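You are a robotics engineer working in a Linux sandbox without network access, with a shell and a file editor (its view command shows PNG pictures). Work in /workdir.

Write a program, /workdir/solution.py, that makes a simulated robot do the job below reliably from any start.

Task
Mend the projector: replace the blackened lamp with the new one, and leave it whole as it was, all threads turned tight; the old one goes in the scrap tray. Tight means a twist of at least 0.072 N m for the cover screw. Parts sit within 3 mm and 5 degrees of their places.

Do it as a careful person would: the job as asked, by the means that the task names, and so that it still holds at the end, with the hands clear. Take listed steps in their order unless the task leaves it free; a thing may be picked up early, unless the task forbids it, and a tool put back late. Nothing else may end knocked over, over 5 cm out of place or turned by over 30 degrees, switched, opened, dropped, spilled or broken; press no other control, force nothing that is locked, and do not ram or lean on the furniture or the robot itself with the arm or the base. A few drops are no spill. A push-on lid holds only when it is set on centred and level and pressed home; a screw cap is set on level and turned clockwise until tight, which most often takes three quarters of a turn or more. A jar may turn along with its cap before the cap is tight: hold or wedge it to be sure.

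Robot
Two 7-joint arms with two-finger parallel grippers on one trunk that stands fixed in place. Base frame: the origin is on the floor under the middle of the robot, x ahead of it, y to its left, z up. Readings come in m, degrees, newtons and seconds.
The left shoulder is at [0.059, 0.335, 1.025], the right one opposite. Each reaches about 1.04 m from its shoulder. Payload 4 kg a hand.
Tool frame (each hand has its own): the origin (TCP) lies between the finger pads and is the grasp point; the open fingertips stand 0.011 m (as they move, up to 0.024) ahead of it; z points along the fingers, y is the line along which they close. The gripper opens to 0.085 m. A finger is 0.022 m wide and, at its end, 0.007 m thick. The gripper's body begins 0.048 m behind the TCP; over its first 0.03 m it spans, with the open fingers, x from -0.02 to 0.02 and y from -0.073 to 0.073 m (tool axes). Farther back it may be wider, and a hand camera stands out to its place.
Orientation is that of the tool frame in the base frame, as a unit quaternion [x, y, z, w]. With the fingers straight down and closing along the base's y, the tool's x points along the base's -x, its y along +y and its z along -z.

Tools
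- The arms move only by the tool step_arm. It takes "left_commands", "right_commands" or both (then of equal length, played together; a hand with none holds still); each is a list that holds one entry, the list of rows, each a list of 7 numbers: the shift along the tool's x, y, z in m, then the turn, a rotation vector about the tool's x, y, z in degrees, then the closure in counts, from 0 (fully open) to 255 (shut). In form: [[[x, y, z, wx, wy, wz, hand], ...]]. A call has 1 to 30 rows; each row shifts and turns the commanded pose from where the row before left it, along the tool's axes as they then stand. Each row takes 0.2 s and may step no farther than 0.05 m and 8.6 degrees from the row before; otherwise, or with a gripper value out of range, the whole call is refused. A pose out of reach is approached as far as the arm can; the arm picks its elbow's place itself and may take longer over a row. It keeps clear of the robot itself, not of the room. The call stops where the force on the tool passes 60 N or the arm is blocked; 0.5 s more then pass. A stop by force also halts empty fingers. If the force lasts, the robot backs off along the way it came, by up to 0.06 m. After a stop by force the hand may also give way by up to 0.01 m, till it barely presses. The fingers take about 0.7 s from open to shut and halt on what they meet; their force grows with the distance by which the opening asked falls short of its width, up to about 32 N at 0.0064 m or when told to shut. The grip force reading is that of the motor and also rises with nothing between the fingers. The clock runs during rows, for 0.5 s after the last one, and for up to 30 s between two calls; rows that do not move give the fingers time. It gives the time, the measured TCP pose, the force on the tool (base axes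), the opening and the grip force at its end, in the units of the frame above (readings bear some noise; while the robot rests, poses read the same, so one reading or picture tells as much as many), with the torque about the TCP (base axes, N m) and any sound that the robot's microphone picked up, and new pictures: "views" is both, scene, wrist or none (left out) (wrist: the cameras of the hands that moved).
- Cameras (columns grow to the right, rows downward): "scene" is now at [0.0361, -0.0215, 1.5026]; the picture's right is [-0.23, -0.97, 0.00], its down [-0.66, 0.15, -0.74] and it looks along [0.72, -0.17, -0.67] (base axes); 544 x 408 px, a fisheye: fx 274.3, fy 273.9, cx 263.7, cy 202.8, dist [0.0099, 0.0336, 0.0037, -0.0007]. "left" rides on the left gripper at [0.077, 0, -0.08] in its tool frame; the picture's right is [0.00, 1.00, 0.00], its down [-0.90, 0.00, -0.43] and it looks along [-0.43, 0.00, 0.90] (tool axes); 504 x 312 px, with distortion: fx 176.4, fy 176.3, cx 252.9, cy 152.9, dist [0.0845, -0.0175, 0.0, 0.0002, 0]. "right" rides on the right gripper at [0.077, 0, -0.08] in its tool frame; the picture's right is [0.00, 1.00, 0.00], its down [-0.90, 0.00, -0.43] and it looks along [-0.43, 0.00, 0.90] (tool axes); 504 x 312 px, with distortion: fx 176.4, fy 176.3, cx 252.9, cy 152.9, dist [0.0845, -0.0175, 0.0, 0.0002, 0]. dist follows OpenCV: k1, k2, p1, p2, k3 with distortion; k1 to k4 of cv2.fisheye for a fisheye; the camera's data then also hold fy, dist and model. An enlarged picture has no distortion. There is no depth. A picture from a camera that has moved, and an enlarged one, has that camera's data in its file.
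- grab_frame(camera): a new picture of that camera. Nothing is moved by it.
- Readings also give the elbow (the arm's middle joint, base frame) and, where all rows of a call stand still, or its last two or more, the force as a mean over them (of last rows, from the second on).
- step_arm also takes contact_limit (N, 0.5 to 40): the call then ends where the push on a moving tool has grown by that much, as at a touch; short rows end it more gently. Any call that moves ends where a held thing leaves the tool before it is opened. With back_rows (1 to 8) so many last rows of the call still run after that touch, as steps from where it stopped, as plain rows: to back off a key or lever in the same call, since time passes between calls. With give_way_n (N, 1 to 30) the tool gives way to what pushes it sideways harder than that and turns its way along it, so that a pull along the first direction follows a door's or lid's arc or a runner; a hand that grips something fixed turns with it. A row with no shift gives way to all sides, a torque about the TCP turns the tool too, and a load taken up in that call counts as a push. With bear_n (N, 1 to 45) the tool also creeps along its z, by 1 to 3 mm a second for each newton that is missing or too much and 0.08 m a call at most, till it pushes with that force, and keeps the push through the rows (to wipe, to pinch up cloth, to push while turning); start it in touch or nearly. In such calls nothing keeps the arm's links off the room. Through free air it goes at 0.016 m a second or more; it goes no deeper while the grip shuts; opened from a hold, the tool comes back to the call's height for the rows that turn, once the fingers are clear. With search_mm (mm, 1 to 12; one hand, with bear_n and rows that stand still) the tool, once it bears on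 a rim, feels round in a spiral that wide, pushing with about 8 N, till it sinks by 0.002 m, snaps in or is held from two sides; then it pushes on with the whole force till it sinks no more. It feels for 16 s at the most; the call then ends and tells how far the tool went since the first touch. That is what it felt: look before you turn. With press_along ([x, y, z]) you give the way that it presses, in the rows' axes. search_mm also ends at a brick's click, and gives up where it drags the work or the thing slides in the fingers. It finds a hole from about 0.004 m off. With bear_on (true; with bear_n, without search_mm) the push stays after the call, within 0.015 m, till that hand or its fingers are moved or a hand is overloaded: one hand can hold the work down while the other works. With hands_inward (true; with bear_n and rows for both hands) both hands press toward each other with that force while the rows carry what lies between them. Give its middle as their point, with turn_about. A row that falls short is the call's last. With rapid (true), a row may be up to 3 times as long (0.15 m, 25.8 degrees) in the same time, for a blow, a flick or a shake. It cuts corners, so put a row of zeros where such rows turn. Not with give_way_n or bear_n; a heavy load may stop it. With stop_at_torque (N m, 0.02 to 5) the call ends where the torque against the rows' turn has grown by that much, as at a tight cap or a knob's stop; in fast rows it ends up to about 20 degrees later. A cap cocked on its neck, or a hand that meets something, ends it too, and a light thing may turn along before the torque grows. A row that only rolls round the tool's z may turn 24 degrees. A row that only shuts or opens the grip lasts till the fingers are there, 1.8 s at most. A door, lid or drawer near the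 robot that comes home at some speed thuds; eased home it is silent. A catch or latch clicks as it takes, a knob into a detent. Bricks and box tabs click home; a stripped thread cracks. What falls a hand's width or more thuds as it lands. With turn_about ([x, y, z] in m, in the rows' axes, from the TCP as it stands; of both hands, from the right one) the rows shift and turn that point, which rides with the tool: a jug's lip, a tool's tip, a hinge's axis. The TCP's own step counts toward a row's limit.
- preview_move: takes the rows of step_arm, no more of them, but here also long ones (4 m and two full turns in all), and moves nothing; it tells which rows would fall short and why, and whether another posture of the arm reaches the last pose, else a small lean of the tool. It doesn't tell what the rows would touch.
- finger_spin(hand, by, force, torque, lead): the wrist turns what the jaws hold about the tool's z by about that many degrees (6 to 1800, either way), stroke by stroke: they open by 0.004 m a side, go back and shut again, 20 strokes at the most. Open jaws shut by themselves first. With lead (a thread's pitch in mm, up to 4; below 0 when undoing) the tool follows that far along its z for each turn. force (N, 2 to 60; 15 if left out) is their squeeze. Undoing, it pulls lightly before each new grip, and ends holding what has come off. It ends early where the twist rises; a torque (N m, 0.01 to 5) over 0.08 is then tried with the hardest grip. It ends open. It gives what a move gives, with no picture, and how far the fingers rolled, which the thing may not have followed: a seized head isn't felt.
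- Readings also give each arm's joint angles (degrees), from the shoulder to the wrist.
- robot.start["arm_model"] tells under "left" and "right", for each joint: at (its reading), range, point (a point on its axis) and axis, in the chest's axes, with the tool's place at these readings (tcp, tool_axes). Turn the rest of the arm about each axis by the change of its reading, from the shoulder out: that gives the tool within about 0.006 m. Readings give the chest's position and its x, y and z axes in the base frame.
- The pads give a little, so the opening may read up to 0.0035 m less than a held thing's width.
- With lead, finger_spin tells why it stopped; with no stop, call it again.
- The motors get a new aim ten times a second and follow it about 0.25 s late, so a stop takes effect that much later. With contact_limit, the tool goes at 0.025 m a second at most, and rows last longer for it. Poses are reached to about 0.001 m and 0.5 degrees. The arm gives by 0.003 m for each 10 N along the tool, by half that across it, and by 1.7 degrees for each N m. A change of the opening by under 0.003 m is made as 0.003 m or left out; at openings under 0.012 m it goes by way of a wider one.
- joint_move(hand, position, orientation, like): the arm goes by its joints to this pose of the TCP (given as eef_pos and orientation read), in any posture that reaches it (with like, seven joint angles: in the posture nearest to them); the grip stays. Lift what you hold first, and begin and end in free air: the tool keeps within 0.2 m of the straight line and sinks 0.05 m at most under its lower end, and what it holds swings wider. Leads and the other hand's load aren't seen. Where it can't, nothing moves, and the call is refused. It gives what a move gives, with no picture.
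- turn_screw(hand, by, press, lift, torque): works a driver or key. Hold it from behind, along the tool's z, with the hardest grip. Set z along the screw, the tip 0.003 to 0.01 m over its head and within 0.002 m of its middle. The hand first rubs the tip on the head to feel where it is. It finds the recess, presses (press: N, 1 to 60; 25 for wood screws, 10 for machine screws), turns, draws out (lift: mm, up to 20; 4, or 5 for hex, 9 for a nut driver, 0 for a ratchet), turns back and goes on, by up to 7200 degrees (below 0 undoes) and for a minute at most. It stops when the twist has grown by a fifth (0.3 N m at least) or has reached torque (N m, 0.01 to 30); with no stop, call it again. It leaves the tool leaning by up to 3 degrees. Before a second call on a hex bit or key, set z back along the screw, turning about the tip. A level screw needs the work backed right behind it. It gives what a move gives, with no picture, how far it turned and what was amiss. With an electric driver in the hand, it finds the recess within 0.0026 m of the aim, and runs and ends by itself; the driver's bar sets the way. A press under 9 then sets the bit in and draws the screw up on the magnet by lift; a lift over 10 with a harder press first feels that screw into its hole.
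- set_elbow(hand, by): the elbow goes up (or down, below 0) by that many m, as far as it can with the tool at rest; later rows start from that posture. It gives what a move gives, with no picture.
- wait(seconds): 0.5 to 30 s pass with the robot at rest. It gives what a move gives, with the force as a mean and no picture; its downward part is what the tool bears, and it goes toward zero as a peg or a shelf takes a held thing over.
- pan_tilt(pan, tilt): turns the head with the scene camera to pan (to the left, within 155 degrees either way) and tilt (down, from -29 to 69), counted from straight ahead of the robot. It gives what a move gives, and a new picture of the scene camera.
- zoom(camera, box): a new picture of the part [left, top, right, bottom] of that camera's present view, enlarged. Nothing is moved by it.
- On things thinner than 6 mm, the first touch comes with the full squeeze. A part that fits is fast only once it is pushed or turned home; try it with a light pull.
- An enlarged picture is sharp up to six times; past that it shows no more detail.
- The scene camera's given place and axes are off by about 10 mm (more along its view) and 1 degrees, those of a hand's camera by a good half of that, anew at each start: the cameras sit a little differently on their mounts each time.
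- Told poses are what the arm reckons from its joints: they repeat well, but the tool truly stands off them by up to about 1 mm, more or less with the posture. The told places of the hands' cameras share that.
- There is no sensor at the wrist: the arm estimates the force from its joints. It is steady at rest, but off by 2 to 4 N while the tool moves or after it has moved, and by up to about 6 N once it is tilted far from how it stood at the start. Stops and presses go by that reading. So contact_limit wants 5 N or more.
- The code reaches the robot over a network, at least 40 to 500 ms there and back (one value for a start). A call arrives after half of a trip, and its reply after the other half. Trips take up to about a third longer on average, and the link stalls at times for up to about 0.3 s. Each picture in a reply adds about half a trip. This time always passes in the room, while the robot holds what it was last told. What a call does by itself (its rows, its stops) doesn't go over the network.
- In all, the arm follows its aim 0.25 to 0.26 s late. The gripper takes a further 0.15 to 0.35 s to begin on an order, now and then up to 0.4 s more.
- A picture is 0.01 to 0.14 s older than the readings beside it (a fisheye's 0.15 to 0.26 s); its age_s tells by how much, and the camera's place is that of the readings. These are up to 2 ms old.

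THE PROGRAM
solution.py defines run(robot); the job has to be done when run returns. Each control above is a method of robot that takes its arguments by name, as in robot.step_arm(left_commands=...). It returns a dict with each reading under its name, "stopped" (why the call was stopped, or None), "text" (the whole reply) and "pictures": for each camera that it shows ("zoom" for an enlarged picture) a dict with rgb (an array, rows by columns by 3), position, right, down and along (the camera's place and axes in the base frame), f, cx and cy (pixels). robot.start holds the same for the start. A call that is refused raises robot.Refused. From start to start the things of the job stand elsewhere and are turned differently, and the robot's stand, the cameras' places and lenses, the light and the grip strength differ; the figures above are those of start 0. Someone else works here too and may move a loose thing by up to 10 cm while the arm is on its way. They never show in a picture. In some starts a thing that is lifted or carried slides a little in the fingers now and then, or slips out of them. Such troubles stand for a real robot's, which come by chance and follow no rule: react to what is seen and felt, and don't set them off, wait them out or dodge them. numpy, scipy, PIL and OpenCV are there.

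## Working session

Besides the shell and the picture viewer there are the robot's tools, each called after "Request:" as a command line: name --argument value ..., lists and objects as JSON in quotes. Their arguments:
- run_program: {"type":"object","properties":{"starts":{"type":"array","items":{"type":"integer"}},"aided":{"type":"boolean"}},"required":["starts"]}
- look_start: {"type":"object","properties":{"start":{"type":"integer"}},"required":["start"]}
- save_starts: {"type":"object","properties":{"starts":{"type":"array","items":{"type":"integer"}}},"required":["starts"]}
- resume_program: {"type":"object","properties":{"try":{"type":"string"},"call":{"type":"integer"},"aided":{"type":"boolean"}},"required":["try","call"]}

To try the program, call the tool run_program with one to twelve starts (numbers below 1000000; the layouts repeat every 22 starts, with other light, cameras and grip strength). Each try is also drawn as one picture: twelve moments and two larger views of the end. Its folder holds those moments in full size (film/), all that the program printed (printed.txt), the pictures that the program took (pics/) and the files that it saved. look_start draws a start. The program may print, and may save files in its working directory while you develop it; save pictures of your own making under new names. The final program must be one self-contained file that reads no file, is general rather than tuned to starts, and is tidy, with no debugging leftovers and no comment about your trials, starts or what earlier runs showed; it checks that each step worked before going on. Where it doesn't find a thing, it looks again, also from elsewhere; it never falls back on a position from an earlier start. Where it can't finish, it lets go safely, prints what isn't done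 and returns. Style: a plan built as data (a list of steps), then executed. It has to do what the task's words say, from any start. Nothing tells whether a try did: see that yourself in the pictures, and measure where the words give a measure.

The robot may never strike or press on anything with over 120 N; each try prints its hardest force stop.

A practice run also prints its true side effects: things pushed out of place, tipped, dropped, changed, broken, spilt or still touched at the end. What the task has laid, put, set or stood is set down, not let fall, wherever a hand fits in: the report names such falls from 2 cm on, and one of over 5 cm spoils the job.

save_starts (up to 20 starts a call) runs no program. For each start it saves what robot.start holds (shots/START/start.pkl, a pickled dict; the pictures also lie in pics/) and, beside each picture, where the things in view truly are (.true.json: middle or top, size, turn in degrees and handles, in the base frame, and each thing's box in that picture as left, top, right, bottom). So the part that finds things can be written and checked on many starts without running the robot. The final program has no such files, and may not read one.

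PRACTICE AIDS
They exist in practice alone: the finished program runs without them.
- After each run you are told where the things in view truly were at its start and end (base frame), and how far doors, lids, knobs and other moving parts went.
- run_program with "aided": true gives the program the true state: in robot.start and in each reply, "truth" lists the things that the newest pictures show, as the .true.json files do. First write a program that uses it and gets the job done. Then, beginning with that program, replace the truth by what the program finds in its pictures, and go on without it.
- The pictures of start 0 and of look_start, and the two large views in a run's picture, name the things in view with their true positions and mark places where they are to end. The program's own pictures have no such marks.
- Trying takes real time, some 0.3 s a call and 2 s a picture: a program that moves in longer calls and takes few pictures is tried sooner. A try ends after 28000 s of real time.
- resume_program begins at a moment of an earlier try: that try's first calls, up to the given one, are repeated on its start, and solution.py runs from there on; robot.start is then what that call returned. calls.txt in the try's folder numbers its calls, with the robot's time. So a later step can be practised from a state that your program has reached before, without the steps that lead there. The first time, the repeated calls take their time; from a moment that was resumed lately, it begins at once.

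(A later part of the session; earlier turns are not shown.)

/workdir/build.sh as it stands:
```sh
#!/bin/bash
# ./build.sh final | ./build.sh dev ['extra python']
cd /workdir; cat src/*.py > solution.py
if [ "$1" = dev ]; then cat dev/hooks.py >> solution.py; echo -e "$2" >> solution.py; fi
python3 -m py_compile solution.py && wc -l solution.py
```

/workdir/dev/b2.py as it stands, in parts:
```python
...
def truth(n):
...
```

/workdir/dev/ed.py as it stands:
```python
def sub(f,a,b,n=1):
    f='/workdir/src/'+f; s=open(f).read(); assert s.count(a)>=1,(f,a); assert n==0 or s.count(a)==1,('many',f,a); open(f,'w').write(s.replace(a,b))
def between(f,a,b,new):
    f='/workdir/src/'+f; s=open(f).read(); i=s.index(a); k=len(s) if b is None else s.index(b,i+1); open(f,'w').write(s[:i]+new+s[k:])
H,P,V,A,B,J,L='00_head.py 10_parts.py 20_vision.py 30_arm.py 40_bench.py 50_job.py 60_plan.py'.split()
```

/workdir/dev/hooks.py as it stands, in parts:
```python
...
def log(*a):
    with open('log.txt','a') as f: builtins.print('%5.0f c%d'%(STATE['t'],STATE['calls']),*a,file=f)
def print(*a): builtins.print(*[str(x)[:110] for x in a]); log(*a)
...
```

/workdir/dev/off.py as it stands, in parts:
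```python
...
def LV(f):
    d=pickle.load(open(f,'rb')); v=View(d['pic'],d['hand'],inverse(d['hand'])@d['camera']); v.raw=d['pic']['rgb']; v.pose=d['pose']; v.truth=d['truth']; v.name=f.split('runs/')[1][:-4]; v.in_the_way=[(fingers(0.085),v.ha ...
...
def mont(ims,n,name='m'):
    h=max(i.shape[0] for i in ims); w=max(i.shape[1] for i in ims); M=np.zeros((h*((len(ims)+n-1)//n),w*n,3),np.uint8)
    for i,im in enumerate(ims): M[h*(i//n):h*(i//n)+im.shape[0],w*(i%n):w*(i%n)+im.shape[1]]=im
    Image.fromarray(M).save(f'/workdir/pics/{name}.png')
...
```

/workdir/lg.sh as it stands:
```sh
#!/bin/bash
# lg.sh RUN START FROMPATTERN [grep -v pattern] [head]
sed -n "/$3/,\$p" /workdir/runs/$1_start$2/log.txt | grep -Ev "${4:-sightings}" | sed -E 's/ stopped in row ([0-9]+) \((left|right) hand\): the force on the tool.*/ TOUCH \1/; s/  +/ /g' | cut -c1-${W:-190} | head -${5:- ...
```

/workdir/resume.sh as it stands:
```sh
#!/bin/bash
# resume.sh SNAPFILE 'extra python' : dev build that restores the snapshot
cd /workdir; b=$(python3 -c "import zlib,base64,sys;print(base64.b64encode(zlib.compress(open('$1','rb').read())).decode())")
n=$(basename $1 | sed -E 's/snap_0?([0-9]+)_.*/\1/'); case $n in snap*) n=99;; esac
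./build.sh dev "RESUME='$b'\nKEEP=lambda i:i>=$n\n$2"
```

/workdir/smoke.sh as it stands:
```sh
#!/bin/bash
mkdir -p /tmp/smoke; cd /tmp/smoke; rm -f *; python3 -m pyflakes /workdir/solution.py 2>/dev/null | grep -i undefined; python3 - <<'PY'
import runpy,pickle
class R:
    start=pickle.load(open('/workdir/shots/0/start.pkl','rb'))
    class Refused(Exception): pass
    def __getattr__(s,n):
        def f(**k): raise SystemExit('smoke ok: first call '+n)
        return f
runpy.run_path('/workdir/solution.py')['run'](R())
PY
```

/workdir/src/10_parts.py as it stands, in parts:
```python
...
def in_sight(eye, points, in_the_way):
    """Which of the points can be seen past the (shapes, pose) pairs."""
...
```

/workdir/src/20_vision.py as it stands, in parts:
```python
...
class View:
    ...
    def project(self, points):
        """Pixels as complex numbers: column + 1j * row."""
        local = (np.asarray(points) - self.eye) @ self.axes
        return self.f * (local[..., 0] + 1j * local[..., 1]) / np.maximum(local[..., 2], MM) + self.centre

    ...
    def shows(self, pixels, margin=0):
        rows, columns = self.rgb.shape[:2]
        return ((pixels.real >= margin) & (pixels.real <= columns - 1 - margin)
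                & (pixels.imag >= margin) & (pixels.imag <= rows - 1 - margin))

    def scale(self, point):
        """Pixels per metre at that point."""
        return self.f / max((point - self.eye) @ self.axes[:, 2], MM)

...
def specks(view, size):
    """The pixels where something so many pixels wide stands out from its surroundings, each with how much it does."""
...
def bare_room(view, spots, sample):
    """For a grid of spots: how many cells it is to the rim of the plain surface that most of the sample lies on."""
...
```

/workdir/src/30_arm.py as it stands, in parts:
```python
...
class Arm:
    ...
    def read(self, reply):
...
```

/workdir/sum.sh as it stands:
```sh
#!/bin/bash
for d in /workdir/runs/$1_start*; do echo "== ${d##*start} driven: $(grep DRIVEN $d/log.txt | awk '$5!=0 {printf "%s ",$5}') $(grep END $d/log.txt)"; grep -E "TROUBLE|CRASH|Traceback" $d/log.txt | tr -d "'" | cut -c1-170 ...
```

View /workdir/pics/m.png

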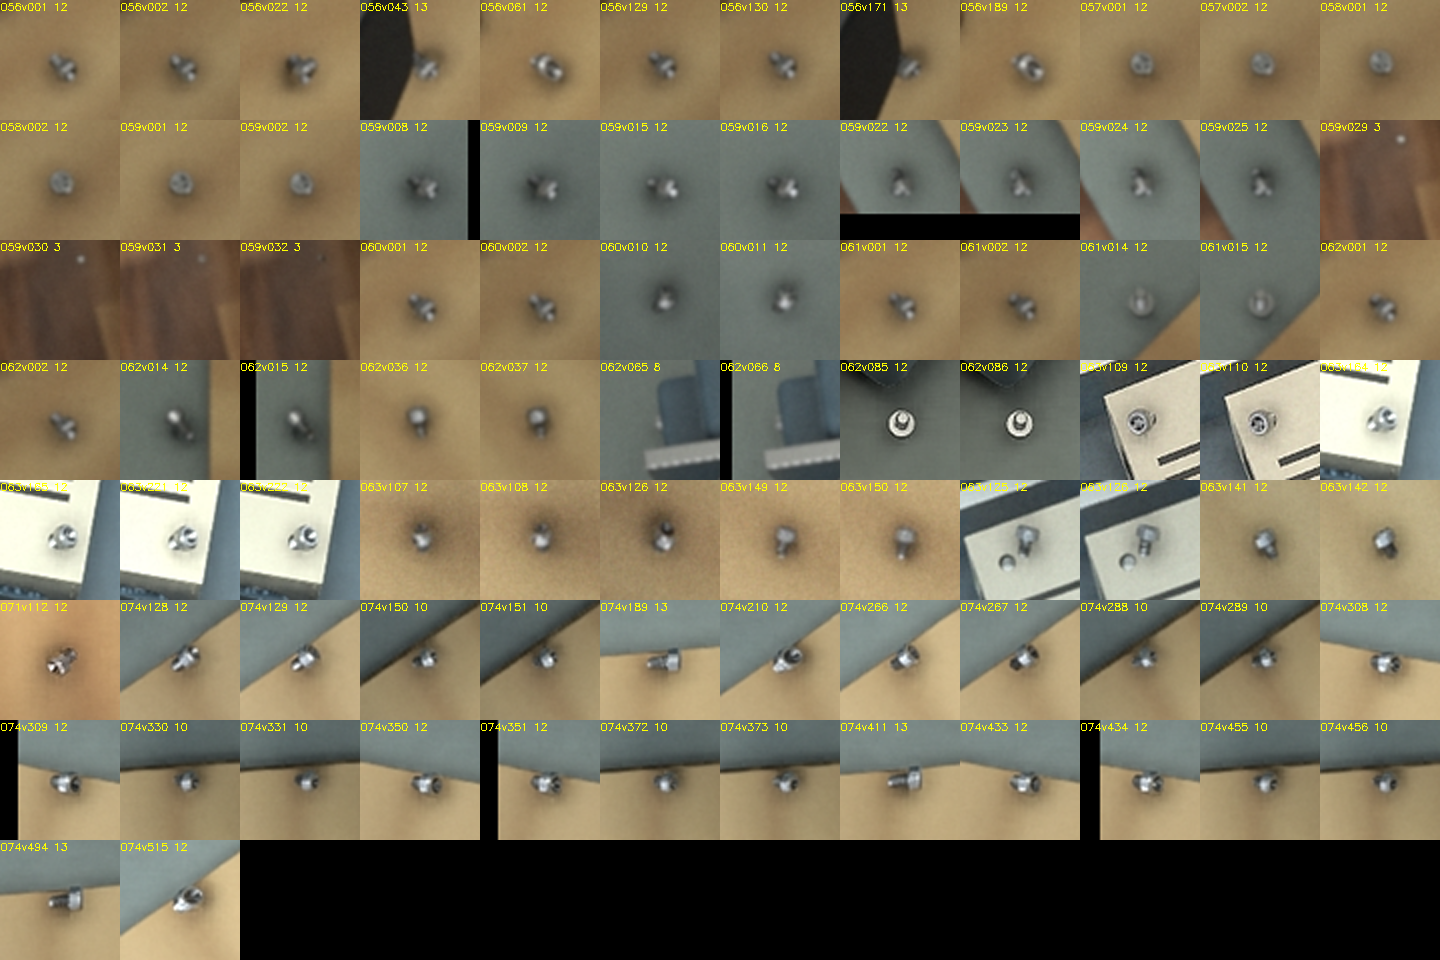

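```bash
cd /workdir; cat > dev/sp2.py <<'EOF'
exec(open('/workdir/dev/off.py').read())
D=[]
for f in sorted(glob.glob('/workdir/runs/*/v*_specks.pkl')):
    v=LV(f)
    for t in v.truth.get('cover screw',[]):
        c=np.array(t['centre'])
        if t['tilt']>10 or c[2]<0.7575:
            p=v.project(c); size=round(.009*v.scale(c))
            if v.shows(p,size) and in_sight(v.eye,c[None],v.in_the_way)[0] and size>8:
                D.append((v,p,size,c,t['tilt']))
def peaks(merit,size):
    pk=(merit==cv2.dilate(merit,np.ones((2*size,2*size))))&(merit>0.0); px=np.argwhere(pk)@[1j,1]
    return merit[pk],px
def old(view,size):
    image = np.uint8(np.clip(50 * np.log(0.02 + view.rgb) + 160, 0, 255))
    odd = np.tanh(cv2.absdiff(cv2.medianBlur(image, 3), cv2.medianBlur(image, 4 * size + 1)).max(axis=2) / 10)
    return cv2.GaussianBlur(odd, (0, 0), size / 4) - 1.5 * cv2.GaussianBlur(odd, (0, 0), size)
def ring(view,size,rr=1.0,tau=.1,bl=1,sub=0,n=48,col=0,sig=4):
    im=cv2.GaussianBlur(np.log(0.05+view.rgb),(0,0),bl); R=int(np.ceil(rr*size)); pad=cv2.copyMakeBorder(im,R,R,R,R,cv2.BORDER_REPLICATE); h,w=im.shape[:2]
    if col:
        m=im.mean(axis=2,keepdims=True); im=im+col*(im-m); pad=cv2.copyMakeBorder(im,R,R,R,R,cv2.BORDER_REPLICATE)
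    odd=np.full((h,w),9,np.float32)
    for o in set(np.round(rr*size*np.exp(2j*np.pi*np.arange(n)/n))):
        d=cv2.absdiff(im,pad[R+int(o.imag):R+int(o.imag)+h,R+int(o.real):R+int(o.real)+w]); odd=np.minimum(odd,np.maximum(np.maximum(d[...,0],d[...,1]),d[...,2]))
    odd=np.tanh(odd/tau)
    return cv2.GaussianBlur(odd,(0,0),size/sig)-sub*cv2.GaussianBlur(odd,(0,0),size)
def ev(name,fn):
    R=[];M=[]; t=time.time()
    for v,p,size,c,tilt in D:
        m,px=peaks(fn(v,size),size); ok=v.shows(px,size); m,px=m[ok],px[ok]
        tr=m[abs(px-p)<size]; tr=tr.max() if len(tr) else -1
        R.append(int((m>tr).sum())); M.append(tr)
    print(name,'sum log %.1f'%np.log1p(R).sum(),'min merit %.2f p10 %.2f'%(min(M),np.percentile(M,10)),'%.2fs'%((time.time()-t)/len(D)),' '.join(map(str,R)),flush=True)
if __name__=='__main__':
  ev('old',old)
  for kw in [{},dict(sub=1),dict(sub=1.5),dict(sub=1,tau=.2),dict(sub=1,rr=1.3),dict(sub=1,col=2),dict(sub=1,col=2,n=96,rr=1.3),dict(sub=1,n=96)]:
    ev(str(kw),lambda v,s:ring(v,s,**kw))
EOF
python3 dev/sp2.py
```

```text
old sum log 132.8 min merit -1.00 p10 -1.00 0.03s 0 0 0 7 0 0 0 7 0 2 1 2 0 2 0 0 0 0 0 0 1 0 1 0 0 0 0 0 0 9 5 0 0 2 4 0 0 0 1 22 35 48 55 57 60 7 5 2 0 0 7 25 0 0 3 12 6 106 103 9 9 13 6 102 78 12 6 95 111 13 7 90 104 10 14 7 99 115 10 13
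{} sum log 60.1 min merit 0.54 p10 0.63 0.05s 2 0 0 0 1 1 0 0 1 0 0 0 0 0 0 1 0 1 0 1 1 9 1 1 0 15 3 1 0 7 11 1 0 3 8 0 0 2 1 0 1 6 7 6 9 0 0 0 0 0 5 7 0 0 0 2 4 1 1 1 3 4 4 1 1 3 1 1 0 2 1 1 1 1 2 1 1 2 0 2
{'sub': 1} sum log 29.2 min merit 0.36 p10 0.46 0.06s 0 0 0 0 1 0 0 0 1 0 0 0 0 0 0 1 0 1 0 0 1 0 0 0 0 2 0 0 0 4 9 0 0 0 2 0 0 0 0 0 1 3 1 3 1 0 0 0 0 0 3 5 0 0 0 1 1 1 2 0 2 2 1 0 1 0 0 1 1 0 0 1 1 0 0 0 1 1 0 1
{'sub': 1.5} sum log 24.9 min merit 0.26 p10 0.36 0.05s 0 0 0 0 1 0 0 0 0 0 0 0 0 0 0 1 0 0 0 0 1 0 0 0 0 0 0 0 0 4 7 0 0 0 2 0 0 0 0 0 0 3 1 3 1 0 0 0 0 0 3 4 0 0 0 1 0 1 3 0 1 2 2 0 2 0 0 1 1 0 0 1 1 0 0 0 1 1 0 0
{'sub': 1, 'tau': 0.2} sum log 48.2 min merit 0.25 p10 0.35 0.05s 3 1 0 0 1 2 1 0 1 2 0 2 0 2 0 2 0 1 0 1 2 2 0 2 1 6 0 2 0 4 9 2 1 1 5 0 0 0 0 0 1 3 2 4 3 0 0 0 0 0 2 6 0 0 1 2 2 0 1 0 3 2 2 0 1 0 0 1 1 0 0 1 1 0 0 0 1 1 0 1
{'sub': 1, 'rr': 1.3} sum log 41.1 min merit 0.29 p10 0.44 0.06s 0 0 0 0 0 0 0 0 0 0 0 0 0 0 0 1 0 0 0 0 1 0 0 0 0 0 0 0 0 2 8 0 0 0 2 0 0 0 0 1 2 10 12 9 13 0 0 0 0 0 6 11 0 0 0 1 1 2 5 0 1 1 3 3 4 0 0 3 4 0 0 2 4 0 0 0 2 4 0 1
{'sub': 1, 'col': 2} sum log 20.2 min merit 0.44 p10 0.49 0.06s 0 0 0 0 1 0 0 0 0 0 0 0 0 0 0 0 0 0 0 0 0 0 0 0 0 0 0 0 0 4 2 0 0 0 2 0 0 0 0 1 2 3 1 2 1 0 0 0 0 0 3 4 0 0 0 1 0 2 2 0 0 1 0 1 3 0 0 0 0 0 0 0 1 0 0 0 0 1 0 0
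{'sub': 1, 'col': 2, 'n': 96, 'rr': 1.3} sum log 30.8 min merit 0.36 p10 0.46 0.09s 0 0 0 0 0 0 0 0 0 0 0 0 0 0 0 0 0 0 0 0 0 0 0 0 0 0 0 0 0 3 7 0 1 0 1 0 0 0 0 1 2 8 7 6 11 0 0 0 0 0 3 6 0 0 0 1 0 3 5 0 0 0 0 2 5 0 0 1 1 0 0 1 2 0 0 0 2 2 0 0
{'sub': 1, 'n': 96} sum log 32.8 min merit 0.36 p10 0.45 0.07s 1 0 0 0 1 0 1 0 1 0 0 0 0 0 0 1 0 1 0 0 1 1 0 0 1 2 0 0 0 5 10 0 0 1 3 0 0 0 0 0 1 3 1 3 2 0 0 0 0 0 3 4 0 0 0 1 1 1 1 0 2 2 2 0 1 0 0 1 1 0 0 1 1 0 0 0 0 1 0 1
```

```bash
cd /workdir; cat > dev/sp3.py <<'EOF'
__name__='x'
exec(open('/workdir/dev/sp2.py').read())
for kw in [dict(sub=1.5,col=2),dict(sub=1.5,col=2,tau=.15),dict(sub=1.5,col=3,tau=.15),dict(sub=1.5,col=2,tau=.07),dict(sub=1.5,col=2,n=32),dict(sub=1.5,col=2,rr=.85),dict(sub=1.5,col=2,sig=3),dict(sub=1.5,col=2,sig=5),dict(sub=2,col=2)]:
    ev(str(kw),lambda v,s:ring(v,s,**kw))
ims=[]
for k in (57,58,30,50,42,20):
    v,p,size,c,tilt=D[k]; m,px=peaks(ring(v,size,sub=1.5,col=2),size); im=v.raw.copy()
    for a,u in zip(m,px):
        if a>.2 and v.shows(u,size): cv2.circle(im,(int(u.real),int(u.imag)),size+3,(0,255,0)); cv2.putText(im,'%.2f'%a,(int(u.real)+size+3,int(u.imag)),0,.4,(255,255,0))
    cv2.circle(im,(int(p.real),int(p.imag)),size+8,(255,0,0)); ims.append(im)
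mont(ims,3)
EOF
python3 dev/sp3.py
```

```text
{'sub': 1.5, 'col': 2} sum log 25.5 min merit 0.24 p10 0.29 0.06s 0 1 0 0 0 0 1 0 0 0 0 0 0 0 0 0 0 0 0 0 0 0 0 0 0 0 0 0 0 1 1 0 1 0 1 0 0 0 0 1 1 1 1 1 1 0 0 0 0 0 2 4 0 0 0 1 0 8 7 0 1 1 0 5 8 0 0 1 1 0 0 1 1 0 0 0 1 1 0 0
{'sub': 1.5, 'col': 2, 'tau': 0.15} sum log 28.2 min merit 0.27 p10 0.35 0.06s 0 1 0 0 1 0 1 0 0 0 0 0 0 0 0 1 0 0 0 0 1 0 0 0 1 0 0 0 1 3 3 0 1 0 2 0 0 0 0 1 2 3 1 3 1 0 0 0 0 0 3 4 0 0 0 1 0 2 2 0 1 1 1 0 1 0 0 1 1 0 0 1 1 0 0 0 1 1 0 0
{'sub': 1.5, 'col': 3, 'tau': 0.15} sum log 26.3 min merit 0.28 p10 0.33 0.06s 0 1 0 0 1 0 1 0 0 0 0 0 0 0 0 0 0 0 0 0 0 0 0 0 1 0 0 0 1 2 1 0 1 0 2 0 0 0 0 1 1 3 1 2 1 0 0 0 0 0 2 4 0 0 0 1 0 3 3 0 1 1 0 1 4 0 0 1 1 0 0 1 1 0 0 0 1 1 0 0
{'sub': 1.5, 'col': 2, 'tau': 0.07} sum log 44.8 min merit 0.13 p10 0.19 0.06s 0 1 0 0 0 0 1 0 0 0 0 0 0 0 0 0 0 0 0 0 0 0 0 0 0 0 0 0 0 0 0 0 1 0 1 0 0 0 0 1 1 1 1 1 1 0 0 0 0 0 2 5 0 0 0 1 0 46 47 2 0 0 0 36 45 0 0 16 16 1 0 12 17 0 0 0 21 22 0 0
{'sub': 1.5, 'col': 2, 'n': 32} sum log 39.3 min merit 0.19 p10 0.22 0.05s 0 0 0 0 0 0 1 0 0 0 0 0 0 0 0 0 0 0 0 0 0 0 0 0 0 0 0 0 0 0 1 0 1 0 1 0 0 0 0 1 1 1 1 1 1 0 0 0 0 0 2 5 0 0 0 0 0 18 18 0 0 0 0 11 18 0 0 23 16 0 0 20 20 0 0 0 27 14 0 0
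{'sub': 1.5, 'col': 2, 'rr': 0.85} sum log 27.0 min merit 0.28 p10 0.30 0.07s 0 1 0 0 1 0 1 0 1 0 0 0 0 0 0 0 0 0 0 0 0 0 0 0 1 0 0 0 0 1 1 0 1 0 2 0 0 0 0 1 1 4 1 4 1 0 0 0 0 0 1 4 0 0 0 1 0 1 1 0 1 1 0 2 5 0 0 2 1 0 0 3 1 0 0 0 2 1 0 0
{'sub': 1.5, 'col': 2, 'sig': 3} sum log 17.7 min merit 0.16 p10 0.21 0.06s 0 0 0 0 0 0 0 0 0 0 0 0 0 0 0 0 0 0 0 0 0 0 0 0 0 0 0 0 0 1 1 0 0 0 1 0 0 0 0 1 2 2 1 1 1 0 0 0 0 0 2 4 0 0 0 0 0 6 5 0 0 0 0 3 7 0 0 0 0 0 0 0 0 0 0 0 0 1 0 0
{'sub': 1.5, 'col': 2, 'sig': 5} sum log 41.8 min merit 0.28 p10 0.33 0.07s 0 1 1 0 0 0 1 0 0 0 0 0 0 0 0 0 0 0 0 0 0 0 0 0 1 0 0 1 1 0 1 1 1 0 1 0 0 0 0 1 1 1 1 1 1 0 0 1 0 0 2 5 0 0 0 1 1 12 15 1 1 1 1 12 19 0 0 6 7 0 0 3 6 0 0 0 8 5 0 1
{'sub': 2, 'col': 2} sum log 49.0 min merit 0.01 p10 0.08 0.07s 0 1 0 0 0 0 1 0 0 0 0 0 0 0 0 0 0 0 0 0 0 0 0 0 1 0 0 0 1 0 1 0 1 0 1 0 0 0 0 1 1 1 1 1 1 0 0 0 0 0 2 6 0 0 0 1 0 47 47 3 1 0 0 39 45 0 0 15 12 1 0 11 16 1 0 0 19 23 0 1
```

View /workdir/pics/m.png

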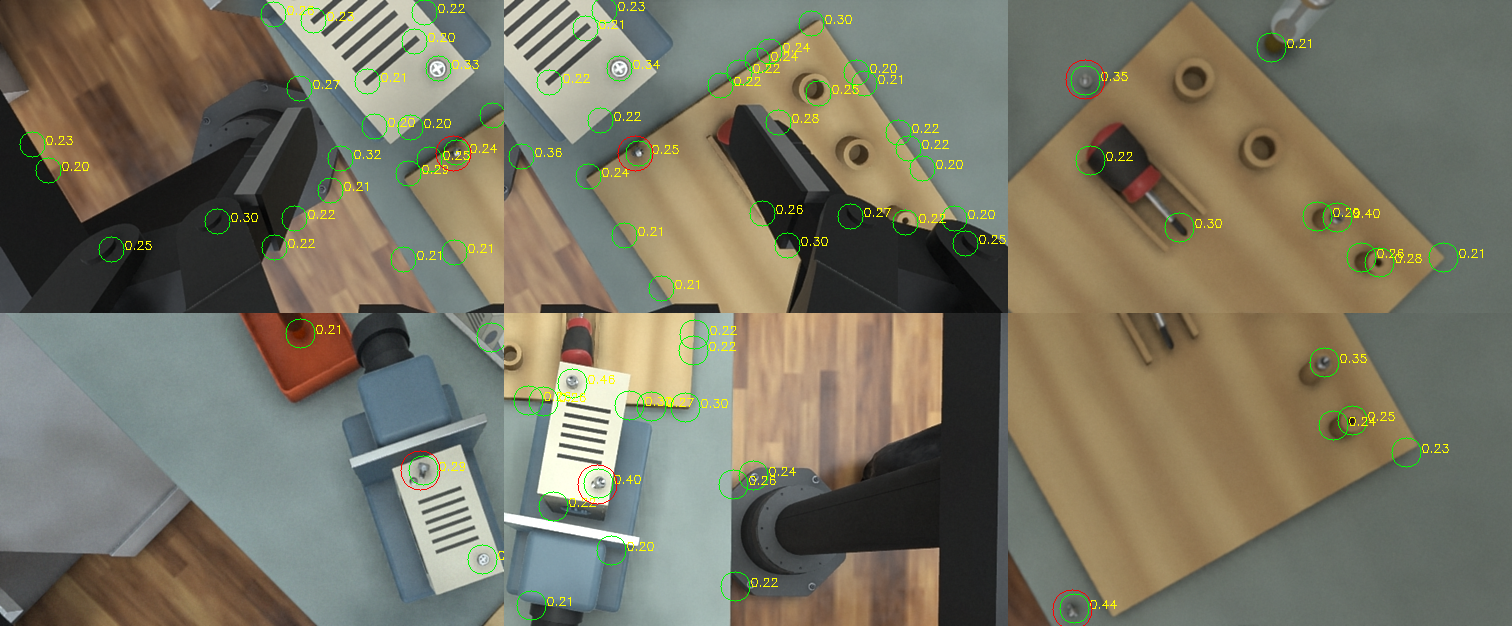

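```bash
cd /workdir; python3 - <<'EOF'
import sys; sys.path.insert(0,'/workdir/dev')
from ed import *
between(V,'def specks(view, size):','def bare_room(','''def specks(view, size):
    """The pixels where something so many pixels wide is unlike everything round it, each with how much it is."""
    image = cv2.GaussianBlur(np.log(0.05 + view.rgb), (0, 0), 1)
    image = 3 * image - 2 * image.mean(axis=2, keepdims=True)  # hue counts for more than brightness
    odd = np.ones(image.shape[:2], np.float32)
    for offset in np.round(size * np.exp(2j * np.pi * np.arange(64) / 64)):
        beside = np.roll(image, (int(offset.imag), int(offset.real)), axis=(0, 1))
        odd = np.minimum(odd, np.tanh(abs(image - beside).max(axis=2) / 0.1))
    merit = cv2.GaussianBlur(odd, (0, 0), size / 3) - 1.2 * cv2.GaussianBlur(odd, (0, 0), size)
    peaks = (merit == cv2.dilate(merit, np.ones((2 * size, 2 * size)))) & (merit * view.heeded > 0.15)
    pixels = np.argwhere(peaks) @ [1j, 1]
    return list(zip(merit[peaks] * view.shows(pixels, size), pixels))


''')
EOF
grep -n "def specks" -A16 src/20_vision.py | tail -5
cat > dev/sp4.py <<'EOF'
__name__='x'
exec(open('/workdir/dev/sp2.py').read())
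R=[];t=time.time()
for v,p,size,c,tilt in D:
    r=specks(v,size); tr=max([m for m,u in r if abs(u-p)<size],default=-1); R.append('%d/%.2f'%(sum(m>tr for m,u in r),tr))
print(*R,(time.time()-t)/len(D))
EOF
python3 dev/sp4.py; grep -n TROUBLE runs/074_start106/log.txt | cut -c1-150; ls runs/074_start106/snap*
```

```text
232-
233-
234-def bare_room(view, spots, sample):
235-    """For a grid of spots: how many cells it is to the rim of the plain surface that most of the sample lies on."""
236-    pixels, image = view.project(spots), np.log(0.02 + cv2.GaussianBlur(view.rgb, (0, 0), 1))
0/0.44 0/0.44 0/0.44 0/0.42 0/0.40 0/0.43 0/0.43 0/0.41 0/0.41 0/0.48 0/0.47 0/0.47 0/0.47 0/0.48 0/0.48 0/0.42 0/0.43 0/0.41 0/0.41 0/0.39 1/0.37 0/0.38 0/0.39 0/0.44 0/0.44 0/0.33 0/0.32 0/0.44 0/0.42 4/0.30 3/0.32 0/0.43 0/0.43 0/0.34 2/0.34 0/0.46 0/0.46 0/0.39 0/0.40 0/0.35 2/0.35 3/0.34 1/0.36 2/0.35 1/0.35 0/0.44 0/0.42 0/0.41 0/0.44 0/0.45 1/0.28 4/0.25 0/0.48 0/0.48 0/0.43 0/0.41 0/0.40 2/0.30 2/0.32 0/0.43 0/0.41 0/0.39 0/0.40 1/0.34 3/0.32 0/0.40 0/0.40 0/0.36 0/0.36 0/0.40 0/0.39 0/0.38 0/0.36 0/0.42 0/0.41 0/0.39 0/0.36 0/0.35 0/0.44 0/0.42 0.45778394639492037
29:  126 c90 TROUBLE the projector does not slide ['bring_projector_near', 'slide_projector']
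292: 1305 c788 TROUBLE the cover screw slipped out of the fingers ['run_screw_in', 'move_screw', 'insert_screw', 'ap', 'approach', 'go', 'travel', 'mo
433: 1700 c1115 TROUBLE found no cover screw ['run_screw_in', 'move_screw', 'find_screw', 'search']
477: 1840 c1212 TROUBLE no hand can take the screw to its place ['run_screw_in', 'move_screw', 'lay_screw', 'take_screw', 'ap', 'approach', 'p', 'plan
521: 1982 c1310 TROUBLE no hand can take the screw to its place ['run_screw_in', 'move_screw', 'lay_screw', 'take_screw', 'ap', 'approach', 'p', 'plan
607: 2233 c1516 TROUBLE the fingertips do not come down at the screw ['run_screw_in', 'move_screw', 'take_screw']
750: 2631 c1844 TROUBLE found no cover screw ['run_screw_in', 'move_screw', 'find_screw', 'search']
runs/074_start106/snap_00_c0.pkl
runs/074_start106/snap_01_c9.pkl
runs/074_start106/snap_02_c72.pkl
runs/074_start106/snap_02_c92.pkl
runs/074_start106/snap_03_c92.pkl
runs/074_start106/snap_04_c159.pkl
runs/074_start106/snap_05_c244.pkl
runs/074_start106/snap_06_c276.pkl
runs/074_start106/snap_07_c323.pkl
runs/074_start106/snap_08_c352.pkl
runs/074_start106/snap_09_c402.pkl
runs/074_start106/snap_10_c434.pkl
runs/074_start106/snap_11_c468.pkl
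runs/074_start106/snap_12_c502.pkl
runs/074_start106/snap_13_c539.pkl
runs/074_start106/snap_14_c573.pkl
runs/074_start106/snap_15_c605.pkl
runs/074_start106/snap_16_c635.pkl
runs/074_start106/snap_17_c1117.pkl
runs/074_start106/snap_17_c1212.pkl
runs/074_start106/snap_17_c1310.pkl
runs/074_start106/snap_17_c1520.pkl
runs/074_start106/snap_17_c768.pkl
runs/074_start106/snap_17_c792.pkl
runs/074_start106/snap_trouble_c1115.pkl
runs/074_start106/snap_trouble_c1212.pkl
runs/074_start106/snap_trouble_c1310.pkl
runs/074_start106/snap_trouble_c1516.pkl
runs/074_start106/snap_trouble_c1844.pkl
runs/074_start106/snap_trouble_c788.pkl
runs/074_start106/snap_trouble_c90.pkl
```

```bash
cd /workdir; ./resume.sh runs/074_start106/snap_trouble_c788.pkl 'KEEP=lambda i:i==17'; ./smoke.sh
```

```text
2353 solution.py
smoke ok: first call pan_tilt
```

Request:
resume_program --try "074_start106" --call 788 --aided true

```text
start 106: the program ran to its end; ended at 1574 s after 163 calls; force stops 0; side effects: none; picture: runs/075_start106/film.png
truly, at the start (base frame, m): projector middle [0.589, 0.144, 0.81], turned -79.0 degrees; lamp middle [0.833, -0.03, 0.752], turned 93.0 degrees; lamp cover middle [0.6, 0.086, 0.843], turned -79.0 degrees; cover screw middle [0.622, 0.053, 0.882], turned -79.0 degrees; cover screw middle [0.579, 0.118, 0.882], turned -79.0 degrees; scrap tray top [0.681, 0.393, 0.744], turned -110.0 degrees; scrap tray middle [0.681, 0.393, 0.752], turned -110.0 degrees
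truly, at the end (base frame, m): projector middle [0.578, 0.132, 0.81], turned -80.0 degrees; lamp cover middle [0.589, 0.074, 0.843], turned -80.0 degrees; cover screw middle [0.609, 0.041, 0.882], turned -175.0 degrees; cover screw middle [0.568, 0.107, 0.882], turned 143.0 degrees; blackened lamp middle [0.681, 0.392, 0.772], turned -95.0 degrees; scrap tray top [0.681, 0.393, 0.744], turned -110.0 degrees; stubby screwdriver middle [0.673, -0.108, 0.764], turned -87.0 degrees; scrap tray middle [0.681, 0.393, 0.752], turned -110.0 degrees; projector board middle [0.67, -0.172, 0.75], turned -86.0 degrees
The projector is mended.
```

```bash
cd /workdir; W=210 ./lg.sh 075 106 'STEP 17' 'sightings' 90
```

```text
 1306 c789 STEP 17 put the second screw back and run it in real 1154
 1310 c797 specks v001 12 [0.4, 0.36, 0.28, 0.22, 0.22] true [[0.4]]
 1310 c797 specks v002 12 [0.39, 0.24, 0.22, 0.18, 0.16] true [[0.39]]
 1310 c797 specks v003 12 [0.46, 0.36, 0.35, 0.23, 0.21] true [[0.0]]
 1310 c797 specks v004 12 [0.45, 0.44, 0.26, 0.24, 0.23] true [[0.0]]
 1320 c801 examine right cover screw v005 score 0.72 [ 0.5867 -0.0466 0.7526] d 0.15 tilt 68 axis -4 true [([0.0, 0.5, -0.1], 90.0, 66)]
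 1320 c802 examine right cover screw v006 score 0.78 [ 0.5865 -0.0466 0.7526] d 0.15 tilt 68 axis -3 true [([-0.1, 0.5, -0.1], 90.0, 66)]
 1320 c802 plan cover screw cost 6.0 right [ 0.5964 -0.0506 0.7744] tilt 11 posture [ 0.584 53.361 13.926 47.343 -12.052]
 1327 c806 examine right cover screw v007 score 0.70 [ 0.5866 -0.0471 0.7526] d 0.14 tilt 68 axis -3 true [([-0.0, -0.0, -0.1], 90.0, 66)]
 1337 c813 right 26 {'contact_limit': 6} [0.5964, -0.05, 0.7745] F [-0.7, -0.6, -0.7] T -0.1 w 0.014 g 0.0 j [19, 54, -6, 76, -8, 47, -16] TOUCH 15
 1342 c815 pinched w 0.0094 g 39.8 right [ 0.6075 -0.0512 0.7862] tilt 11 posture [ 0.597 53.626 13.431 50.705 -12.465]
 1342 c815 plan pair of pegs cost 3.4 right [ 0.7495 -0.2494 0.7779] tilt 68 posture [ 0.578 70.886 90.475 63.167 -145.173]
 1350 c819 ELBOW [64.2, 83.7, 63.3, 83.1, 11.7, 26.8, -103.4] [43.0, 67.6, 17.9, 82.1, 76.3, 52.4, -143.7] None
 1350 c820 examine right pair of pegs v008 score 0.86 [ 0.7589 -0.2367 0.7604] d 0.16 err [-0.9 1.4 0.4] yaw -86.1/-86.0
 1350 c821 mouth v009 score 0.91 off [ 0.8 -0.9 0. ] true []
 1356 c824 right 19 {'contact_limit': 6} [0.7495, -0.2481, 0.7793] F [-0.4, -2.8, 1.0] T 0.4 w 0.0094 g 39.2 j [40, 71, 19, 79, 78, 50, -144] TOUCH 14
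 1356 c824 screw at [[1.2, -0.6, 1.3]] tilt 0.1
 1362 c829 examine right pair of pegs v010 score 0.77 [ 0.759 -0.2379 0.7604] d 0.16 err [-0.8 0.2 0.4] yaw -86.7/-86.0
 1362 c830 head v011 score 0.81 off [0.7 0.7 0. ] true [([0.0, -0.3, 0.4], 33.0, 0)]
 1362 c830 plan pair of pegs cost 2.9 right [ 0.7613 -0.2599 0.7867] tilt 20 posture [ 0.626 58.368 19.127 44.131 -54.057]
 1368 c834 examine right pair of pegs v012 score 0.75 [ 0.7598 -0.238 0.7604] d 0.16 err [-0.1 0.1 0.4] yaw -86.8/-86.0
 1368 c835 head v013 score 0.86 off [0.3 0.7 0. ] true [([-0.4, -0.1, 0.4], 33.0, 0)]
 1376 c839 right 26 {'contact_limit': 6} [0.7629, -0.2586, 0.7904] F [-1.4, -0.2, -0.1] T 0.0 w 0.0 g 28.2 j [7, 59, -10, 64, 31, 46, -60] TOUCH 12
 1382 c844 pinched w 0.009 g 39.8 right [ 0.7619 -0.2597 0.7994] tilt 20 posture [ 0.629 57.564 19.01 45.903 -54.299]
 1382 c844 plan projector cost 0.8 right [0.5679 0.1092 0.914 ] tilt 20 posture [ 0.652 50.603 20.193 67.098 74.016]
 1391 c848 ELBOW [9.4, 57.7, -57.1, 55.7, 30.1, 72.1, 49.4] [23.9, 48.1, -13.9, 56.6, -8.9, 68.6, 70.1] None
 1391 c849 examine right projector v014 score 0.91 [0.5893 0.0747 0.8076] d 0.24 err [1. 1.3 0.4] yaw -80.0/-80.0 tilt 0.0/0
 1391 c850 mouth v015 score 0.90 off [-0. -0.9 0. ] true []
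 1397 c853 right 19 {'contact_limit': 6} [0.5678, 0.1073, 0.9146] F [-0.1, -1.4, -0.7] T 0.03 w 0.009 g 39.9 j [26, 51, -14, 56, -8, 66, 68] TOUCH 11
 1397 c853 screw at [[-0.3, -1.7, 3.4]] tilt 0.3
 1402 c858 examine right projector v016 score 0.98 [0.5894 0.0747 0.8076] d 0.24 err [1.2 1.3 0.4] yaw -80.1/-80.0 tilt 0.0/0
 1402 c859 head v017 score 0.94 off [-0.3 -1.4 0. ] true [([-0.1, 0.3, 0.1], 164.0, 0)]
 1402 c859 plan projector cost 0.0 left [0.5684 0.1081 0.9076] tilt 0 posture [ 0.59 40.135 0. 65.663 0. ]
 1414 c864 examine left projector v018 score 0.98 [0.5892 0.0752 0.8076] d 0.22 err [1. 1.8 0.4] yaw -80.1/-80.0 tilt 0.0/0
 1422 c867 left 26 {'contact_limit': 6} [0.5794, 0.0908, 0.9074] F [-0.5, 1.0, -0.3] T -0.02 w 0.0 g 29.6 j [8, 47, -34, 70, 26, 71, -18] TOUCH 21
 1527 c909 left 26 {'contact_limit': 6} [0.5687, 0.1085, 0.9113] F [-1.0, 0.7, 0.2] T 0.1 w 0.0 g 29.4 j [7, 44, -31, 74, 22, 69, -15] TOUCH 16
 1531 c912 spin 1 -1 7 () height -0.1 hold True
 1531 c912 plan projector cost 1.0 left [0.5133 0.1184 0.9446] tilt 10 posture [ 0.503 25.038 2.63 50.319 13.239]
 1535 c916 examine left projector v019 score 0.99 [0.5889 0.0753 0.8076] d 0.23 err [0.8 1.9 0.4] yaw -80.2/-80.0 tilt 0.0/0
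 1535 c917 head v020 score 0.96 off [-0.4 -1.4 0. ] true [([0.5, -0.3, -2.9], 143.0, 0)]
 1535 c917 plan projector cost 1.0 left [0.5124 0.104 0.9446] tilt 10 posture [ 0.513 26.346 6.294 52.445 33.498]
 1537 c919 examine left projector v021 score 0.98 [0.5887 0.0752 0.8076] d 0.23 err [0.6 1.9 0.4] yaw -80.3/-80.0 tilt 0.0/0
 1537 c920 head v022 score 0.95 off [-0.2 -1.4 0. ] true [([0.5, -0.3, -0.1], 143.0, 0)]
 1537 c921 slots 1 v023 score 0.94 bearing 53.1 off [-0.2 -1.4] true [53.0] [(143.0, 0, 0.887, [0.3, -1.7])]
 1537 c921 plan projector cost 0.0 left [0.5677 0.1087 0.9076] tilt 0 posture [ 0.589 40.023 0. 65.558 0. ]
 1541 c925 examine left projector v024 score 0.98 [0.589 0.0752 0.8076] d 0.22 err [0.9 1.9 0.4] yaw -80.3/-80.0 tilt 0.0/0
 1548 c928 left 26 {'contact_limit': 6} [0.579, 0.0907, 0.907] F [-0.2, 0.7, 1.8] T -0.08 w 0.0 g 30.0 j [10, 46, -30, 70, 22, 70, -16] TOUCH 15
 1566 c942 left 26 {'contact_limit': 6} [0.5677, 0.1092, 0.9112] F [-0.2, 1.1, -1.0] T 0.0 w 0.0 g 30.3 j [7, 43, -31, 74, 22, 69, -15] TOUCH 14
 1570 c945 spin 1 -1 1 (45,) height 0.2 hold True
 1570 c945 plan projector cost 0.9 left [0.5132 0.1185 0.9446] tilt 10 posture [ 0.503 25.021 2.629 50.308 13.236]
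 1573 c949 examine left projector v025 score 0.99 [0.5888 0.0754 0.8076] d 0.23 err [0.7 2. 0.4] yaw -80.2/-80.0 tilt 0.0/0
 1573 c950 head v026 score 0.95 off [-0.4 -1.4 0. ] true [([0.6, -0.4, -0.1], 143.0, 0)]
 1573 c951 slots 1 v027 score 0.94 bearing 53.0 off [-0.4 -1.4] true [53.0] [(143.0, 0, 0.887, [0.2, -1.8])]
 1573 c951 The projector is mended.
 1573 c951 END real 1477 rss 192
```

```bash
cd /workdir; ./sum.sh 074; grep -n -B8 -A12 "did not get the heat" runs/074_start101/log.txt | cut -c1-220 | head -40
```

```text
== 100 driven: 38 37 -40 -39   1691 c979 END real 1845 rss 296
== 101 driven: 38 35 -1 -41 -41   1950 c1167 END real 2090 rss 296
  130 c91 TROUBLE the projector does not slide [bring_projector_near, slide_projector]
 1017 c604 TROUBLE the fingers did not get the heat shield [fit_part, carry, take, seize]
 1640 c981 TROUBLE the screwdriver slipped out of the fingers [drive_screws, ready_driver, take_driver, carry, put, go, travel, move, pl, play, read]
== 102 driven: 39 40 -40 -41   1742 c946 END real 1874 rss 296
== 103 driven: 35 37 -42 -41   1823 c932 END real 1909 rss 298
== 104 driven: 37 37 -39 -41   1549 c945 END real 1702 rss 280
== 105 driven: 36 36 -41 -40   1838 c999 END real 1940 rss 287
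== 106 driven: 35 37   2642 c1848 END real 2462 rss 292
  126 c90 TROUBLE the projector does not slide [bring_projector_near, slide_projector]
 1305 c788 TROUBLE the cover screw slipped out of the fingers [run_screw_in, move_screw, insert_screw, ap, approach, go, travel, move, pl, play, read]
 1700 c1115 TROUBLE found no cover screw [run_screw_in, move_screw, find_screw, search]
 1840 c1212 TROUBLE no hand can take the screw to its place [run_screw_in, move_screw, lay_screw, take_screw, ap, approach, p, plan, cheapest]
 1982 c1310 TROUBLE no hand can take the screw to its place [run_screw_in, move_screw, lay_screw, take_screw, ap, approach, p, plan, cheapest]
 2233 c1516 TROUBLE the fingertips do not come down at the screw [run_screw_in, move_screw, take_screw]
 2631 c1844 TROUBLE found no cover screw [run_screw_in, move_screw, find_screw, search]
== 107 driven: 35 36 -40 -41   1767 c1006 END real 1915 rss 286
== 108 driven: 41 36 -40 -40   1697 c1028 END real 1884 rss 296
== 109 driven: 38 38 -42 -40   2251 c1112 END real 2250 rss 307
  165 c92 TROUBLE the projector does not slide [bring_projector_near, slide_projector]
 1350 c660 TROUBLE the fingers did not get the screw [run_screw_in, move_screw, take_screw]
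== 111 driven: 36 37 -40 -40   1691 c953 END real 1860 rss 276
 1292 c729 TROUBLE the cover screw slipped out of the fingers [run_screw_in, move_screw, insert_screw, td, touch_down, feel_to, pl, play, read]
 1670 c939 TROUBLE the screwdriver slipped out of the fingers [put_driver_back, carry, put, feel_to, pl, play, read]
== 120 driven: 35 38 -40 -40   1846 c1060 END real 1995 rss 288
  199 c116 TROUBLE the left arm did not get where it should [stand_ready, move_to_free_spot, carry, put, go, travel, move]
 1049 c585 TROUBLE the fingers did not get the heat shield [fit_part, carry, take, seize]
214-  987 c586   touched [ 0.1 -0.3 -0.1] right [0.6087 0.0405 0.8553] tilt 0 posture [ 0.68  58.989  0.258 75.776 62.004]
215-  988 c587     right 4 {'bear_n': 8.1} [0.6088, 0.0408, 0.8553] F [2.7, -1.7, 7.6] T 0.16 w 0.0248 g 39.8 j [26, 60, -24, 46, 21, 76, 53]  
216-  988 c587   home [ 0.4 -0.1 -0.1]
217-  995 c592   examine right projector v095 score 0.92 [0.6082 0.0416 0.8077] d 0.22 err [-0.7 -0.2  0.5] yaw -84.2/-84.0 tilt 0.0/0
218-  995 c593   seat new lamp v096 [0.78 0.38 0.25] err [ 0.2 -0.4  1.2] yaw -84.2/117.0 tilt 0.0/0
219-  995 c593 STEP 14 put the heat shield back real 1105
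220-  995 c593   plan heat shield cost 0.5 left [0.5687 0.328  0.8063] tilt 0 posture [ 0.518 42.533  0.    45.796  0.783]
221- 1008 c598   examine left heat shield v097 score 0.83 [0.5686 0.3281 0.7395] d 0.23 err [-0.4  0.1 -0.5] yaw 0.0/93.0 tilt 0.0/0
222: 1017 c604 TROUBLE the fingers did not get the heat shield ['fit_part', 'carry', 'take', 'seize']
223- 1024 c608 STEP 14 put the heat shield back real 1121
224- 1024 c608   plan heat shield cost 0.5 left [0.5686 0.3281 0.8059] tilt 0 posture [ 0.518 42.559  0.    45.734  0.778]
225- 1028 c611   examine left heat shield v098 score 0.21 [0.5583 0.3346 0.7615] d 0.21 err [-11.8  35.9 -11.5] yaw -57.0/92.0 tilt 90.0/0
226- 1036 c615     ELBOW [67.7, 40.3, 41.3, 103.6, 19.2, 48.5, -106.8] [44.6, 35.2, 5.5, 102.6, 42.9, 59.0, -128.3] None
227- 1036 c616   examine left heat shield v099 score 0.88 [0.5876 0.2711 0.7396] d 0.27 err [-0.4  0.1 -0.4] yaw 0.0/92.0 tilt 0.0/0
228- 1036 c617   examine left heat shield v100 score 0.89 [0.5877 0.2712 0.7396] d 0.27 err [-0.3  0.2 -0.4] yaw 0.0/92.0 tilt 0.0/0
229- 1036 c617   plan heat shield cost 0.5 left [0.5877 0.2712 0.8061] tilt 0 posture [ 0.54  44.826  0.    48.639 81.885]
230- 1042 c621   examine left heat shield v101 score 0.86 [0.5872 0.2706 0.7398] d 0.23 err [-0.8 -0.4 -0.2] yaw 0.0/92.0 tilt 0.0/0
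231- 1056 c631   taken heat shield w 0.0383 g 40.2 j [5.2, 37.6, -2.1, 82.5, 1.8, 59.5, -82.6]
232- 1056 c632   grip heat shield v102 sc 0.76 moved [0.1 0.2 0.1] turn [-0. -0. -0.] w 0.0383 new err [-0.4 -0.6 -0.1] yaw -105.3/92.0 tilt 0.0/0
233- 1056 c632   plan projector cost 0.5 left [0.6083 0.0416 0.8741] tilt 0 posture [  0.643  50.961   0.476  70.212 -41.524]
234- 1064 c636   examine left projector v103 score 0.91 [0.6081 0.0419 0.8077] d 0.24 err [-0.7  0.1  0.5] yaw -84.4/-84.0 tilt 0.0/0
```

```bash
cd /workdir; grep -n -B5 -A6 "did not get the heat" runs/074_start120/log.txt | cut -c1-220 | head -30; grep -n -B14 -A6 "did not get where" runs/074_start120/log.txt | cut -c1-250 | head -40
```

```text
571- 1043 c581     left 3 {} [0.4662, 0.8494, 0.8555] F [-0.6, -4.4, 1.3] T -0.17 w 0.0551 g 0.1 j [-52, 58, -1, 48, 1, 74, 51]  hardest press of base, trunk or arm so far: 112 N | stops so far: 2
572- 1046 c582     left 10 {'contact_limit': 10} [0.4675, 0.8499, 0.8098] F [-3.0, -2.0, 3.4] T -0.2 w 0.0551 g 0.0 j [-53, 60, -1, 51, 1, 68, 51]  hardest press of base, trunk or arm so far: 112 N | stops so far: 2
573- 1047 c583     left 2 {'contact_limit': 12} [0.4671, 0.8494, 0.8053] F [-0.9, -1.8, 1.3] T -0.15 w 0.0551 g 0.1 j [-53, 61, -1, 50, 1, 69, 52]  hardest press of base, trunk or arm so far: 112 N | stops so far: 2
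574- 1048 c584     left 2 {'contact_limit': 12} [0.467, 0.8493, 0.8053] F [-1.4, -2.1, 1.9] T -0.15 w 0.0551 g 0.0 j [-52, 61, -1, 51, 1, 69, 51]  hardest press of base, trunk or arm so far: 112 N | stops so far: 2
575- 1049 c585     left 1 {} [0.467, 0.8493, 0.8053] F [-1.3, -2.2, 1.8] T -0.17 w 0.0 g 19.2 j [-52, 61, -1, 51, 1, 69, 51]  hardest press of base, trunk or arm so far: 112 N | stops so far: 2
576: 1049 c585 TROUBLE the fingers did not get the heat shield ['fit_part', 'carry', 'take', 'seize']
577- 1051 c586     left 1 {} [0.467, 0.8493, 0.8053] F [-1.3, -2.0, 1.8] T -0.16 w 0.0118 g 0.0 j [-52, 61, -1, 51, 1, 69, 51]  hardest press of base, trunk or arm so far: 112 N | stops so far: 2
578- 1053 c587     left 7 {'contact_limit': 20} [0.4667, 0.8488, 0.8355] F [-0.6, -1.7, 0.0] T -0.07 w 0.0118 g 0.1 j [-52, 59, -1, 49, 1, 72, 51]  hardest press of base, trunk or arm so far: 112 N | stops so far: 2
579- 1055 c588     left 6 {} [0.4664, 0.8483, 0.9894] F [-0.9, -2.1, 1.9] T -0.05 w 0.0118 g 0.1 j [-52, 56, -1, 28, 1, 96, 52]  hardest press of base, trunk or arm so far: 112 N | stops so far: 2
580- 1056 c589     left 1 {} [0.4665, 0.8482, 0.9896] F [-0.9, -2.0, 1.8] T -0.05 w 0.0851 g 0.0 j [-52, 56, -1, 28, 1, 97, 52]  hardest press of base, trunk or arm so far: 112 N | stops so far: 2
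581- 1056 c589 STEP 14 put the heat shield back real 1161
582- 1056 c589   plan heat shield cost 0.6 left [0.4668 0.8493 0.8054] tilt 0 posture [  0.662  60.262   0.     67.793 -66.586]
28-  142 c89   sightings pair of pegs 5.4s v024 [(0.85, [0.915, 0.311, 0.753]), (0.7, [0.699, 0.258, 0.754]), (0.61, [0.782, 0.397, 0.754])] 
29-  152 c92   examine left pair of pegs v025 score 0.88 [0.9154 0.3082 0.7568] d 0.25 err [ 0.  -0.2 -3.2] yaw -36.0/-36.0
30-  152 c93   examine left pair of pegs v026 score 0.86 [0.9153 0.3081 0.7574] d 0.25 err [-0.1 -0.2 -2.6] yaw -36.0/-36.0
31-  152 c93 STEP 2 slide the projector within reach real 251
32-  152 c93 STEP 3 stand the new lamp within reach real 251
33-  159 c97   spots v027 96 [(0.68, 0.64), (0.28, 0.78), (0.24, 0.78), (0.66, 0.67), (0.25, 0.82), (0.53, 0.85), (0.56, 0.82), (0.61, 0.76)]
34-  161 c99   spots v028 96 [(0.68, 0.64), (0.26, 0.79), (0.66, 0.67), (0.53, 0.85), (0.3, 0.79), (0.22, 0.8), (0.56, 0.82), (0.59, 0.79)]
35-  161 c99   plan new lamp cost 1.5 left [0.8358 0.4733 0.7682] tilt 40 posture [ 0.665 70.128 48.68  46.346 88.621]
36-  175 c102     ELBOW [19.2, 69.2, 51.6, 52.1, -18.0, 46.0, -51.0] [6.1, 63.0, 12.0, 50.9, 31.0, 48.1, -75.5] None
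37-  175 c103   examine left new lamp v029 score 0.80 [0.8232 0.4554 0.7521] d 0.22 err [-1.6  0.9  0.1] yaw 55.4/145.0 tilt 90.0/90
38-  190 c113   taken new lamp w 0.0248 g 24.1 j [5.5, 63.2, 10.8, 50.6, 32.2, 48.4, -75.9]
39-  190 c114   grip new lamp v030 sc 0.85 moved [-3.1  0.4  2.9] turn [ 0.1  5.7 -0.2] w 0.0248 new err [-2.1 -0.1 -1.8] yaw 55.7/145.0 tilt 84.3/90
40-  197 c115     left 20 {} [0.3417, 0.7623, 0.8533] F [0.8, -0.4, 0.7] T -0.09 w 0.0248 g 23.5 j [-115, 60, -70, 106, 49, 33, 26] stopped in row 19 (left hand): the arm was blocked (upper arm on somet the left upper arm leant on something, up to 35
41-  199 c116     left 4 {} [0.3246, 0.7746, 0.861] F [0.1, -3.2, -1.1] T 0.14 w 0.0248 g 23.7 j [-117, 60, -70, 103, 42, 37, 38] stopped in row 4 (left hand): the arm was blocked (upper arm on someth the left upper arm leant on something, up to 119 
42:  199 c116 TROUBLE the left arm did not get where it should ['stand_ready', 'move_to_free_spot', 'carry', 'put', 'go', 'travel', 'move']
43-  201 c117     left 7 {'contact_limit': 20} [0.3245, 0.7742, 0.8913] F [0.0, -1.4, 0.4] T -0.14 w 0.0248 g 23.8 j [-118, 58, -73, 102, 39, 40, 39]  hardest press of base, trunk or arm so far: 112 N | stops so far: 2
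44-  203 c118     left 4 {} [0.3248, 0.7743, 0.9901] F [-1.0, -1.4, 1.0] T -0.09 w 0.0248 g 24.0 j [-120, 52, -82, 94, 32, 53, 40]  hardest press of base, trunk or arm so far: 112 N | stops so far: 2
45-  203 c118 STEP 3 stand the new lamp within reach real 299
46-  204 c119     left 3 {} [0.3247, 0.7744, 1.0479] F [-0.7, -1.6, -1.2] T -0.23 w 0.0248 g 24.2 j [-120, 48, -86, 88, 28, 61, 41]  hardest press of base, trunk or arm so far: 112 N | stops so far: 2
47-  211 c120     JOINT_MOVE [-22.7, 19.2, -18.1, 83.8, 6.4, 78.3, 148.6]
48-  212 c122   spots v031 96 [(0.67, 0.67), (0.27, 0.83), (0.51, 0.87), (0.31, 0.81), (0.67, 0.63), (0.54, 0.84), (0.65, 0.7), (0.24, 0.81)]
```

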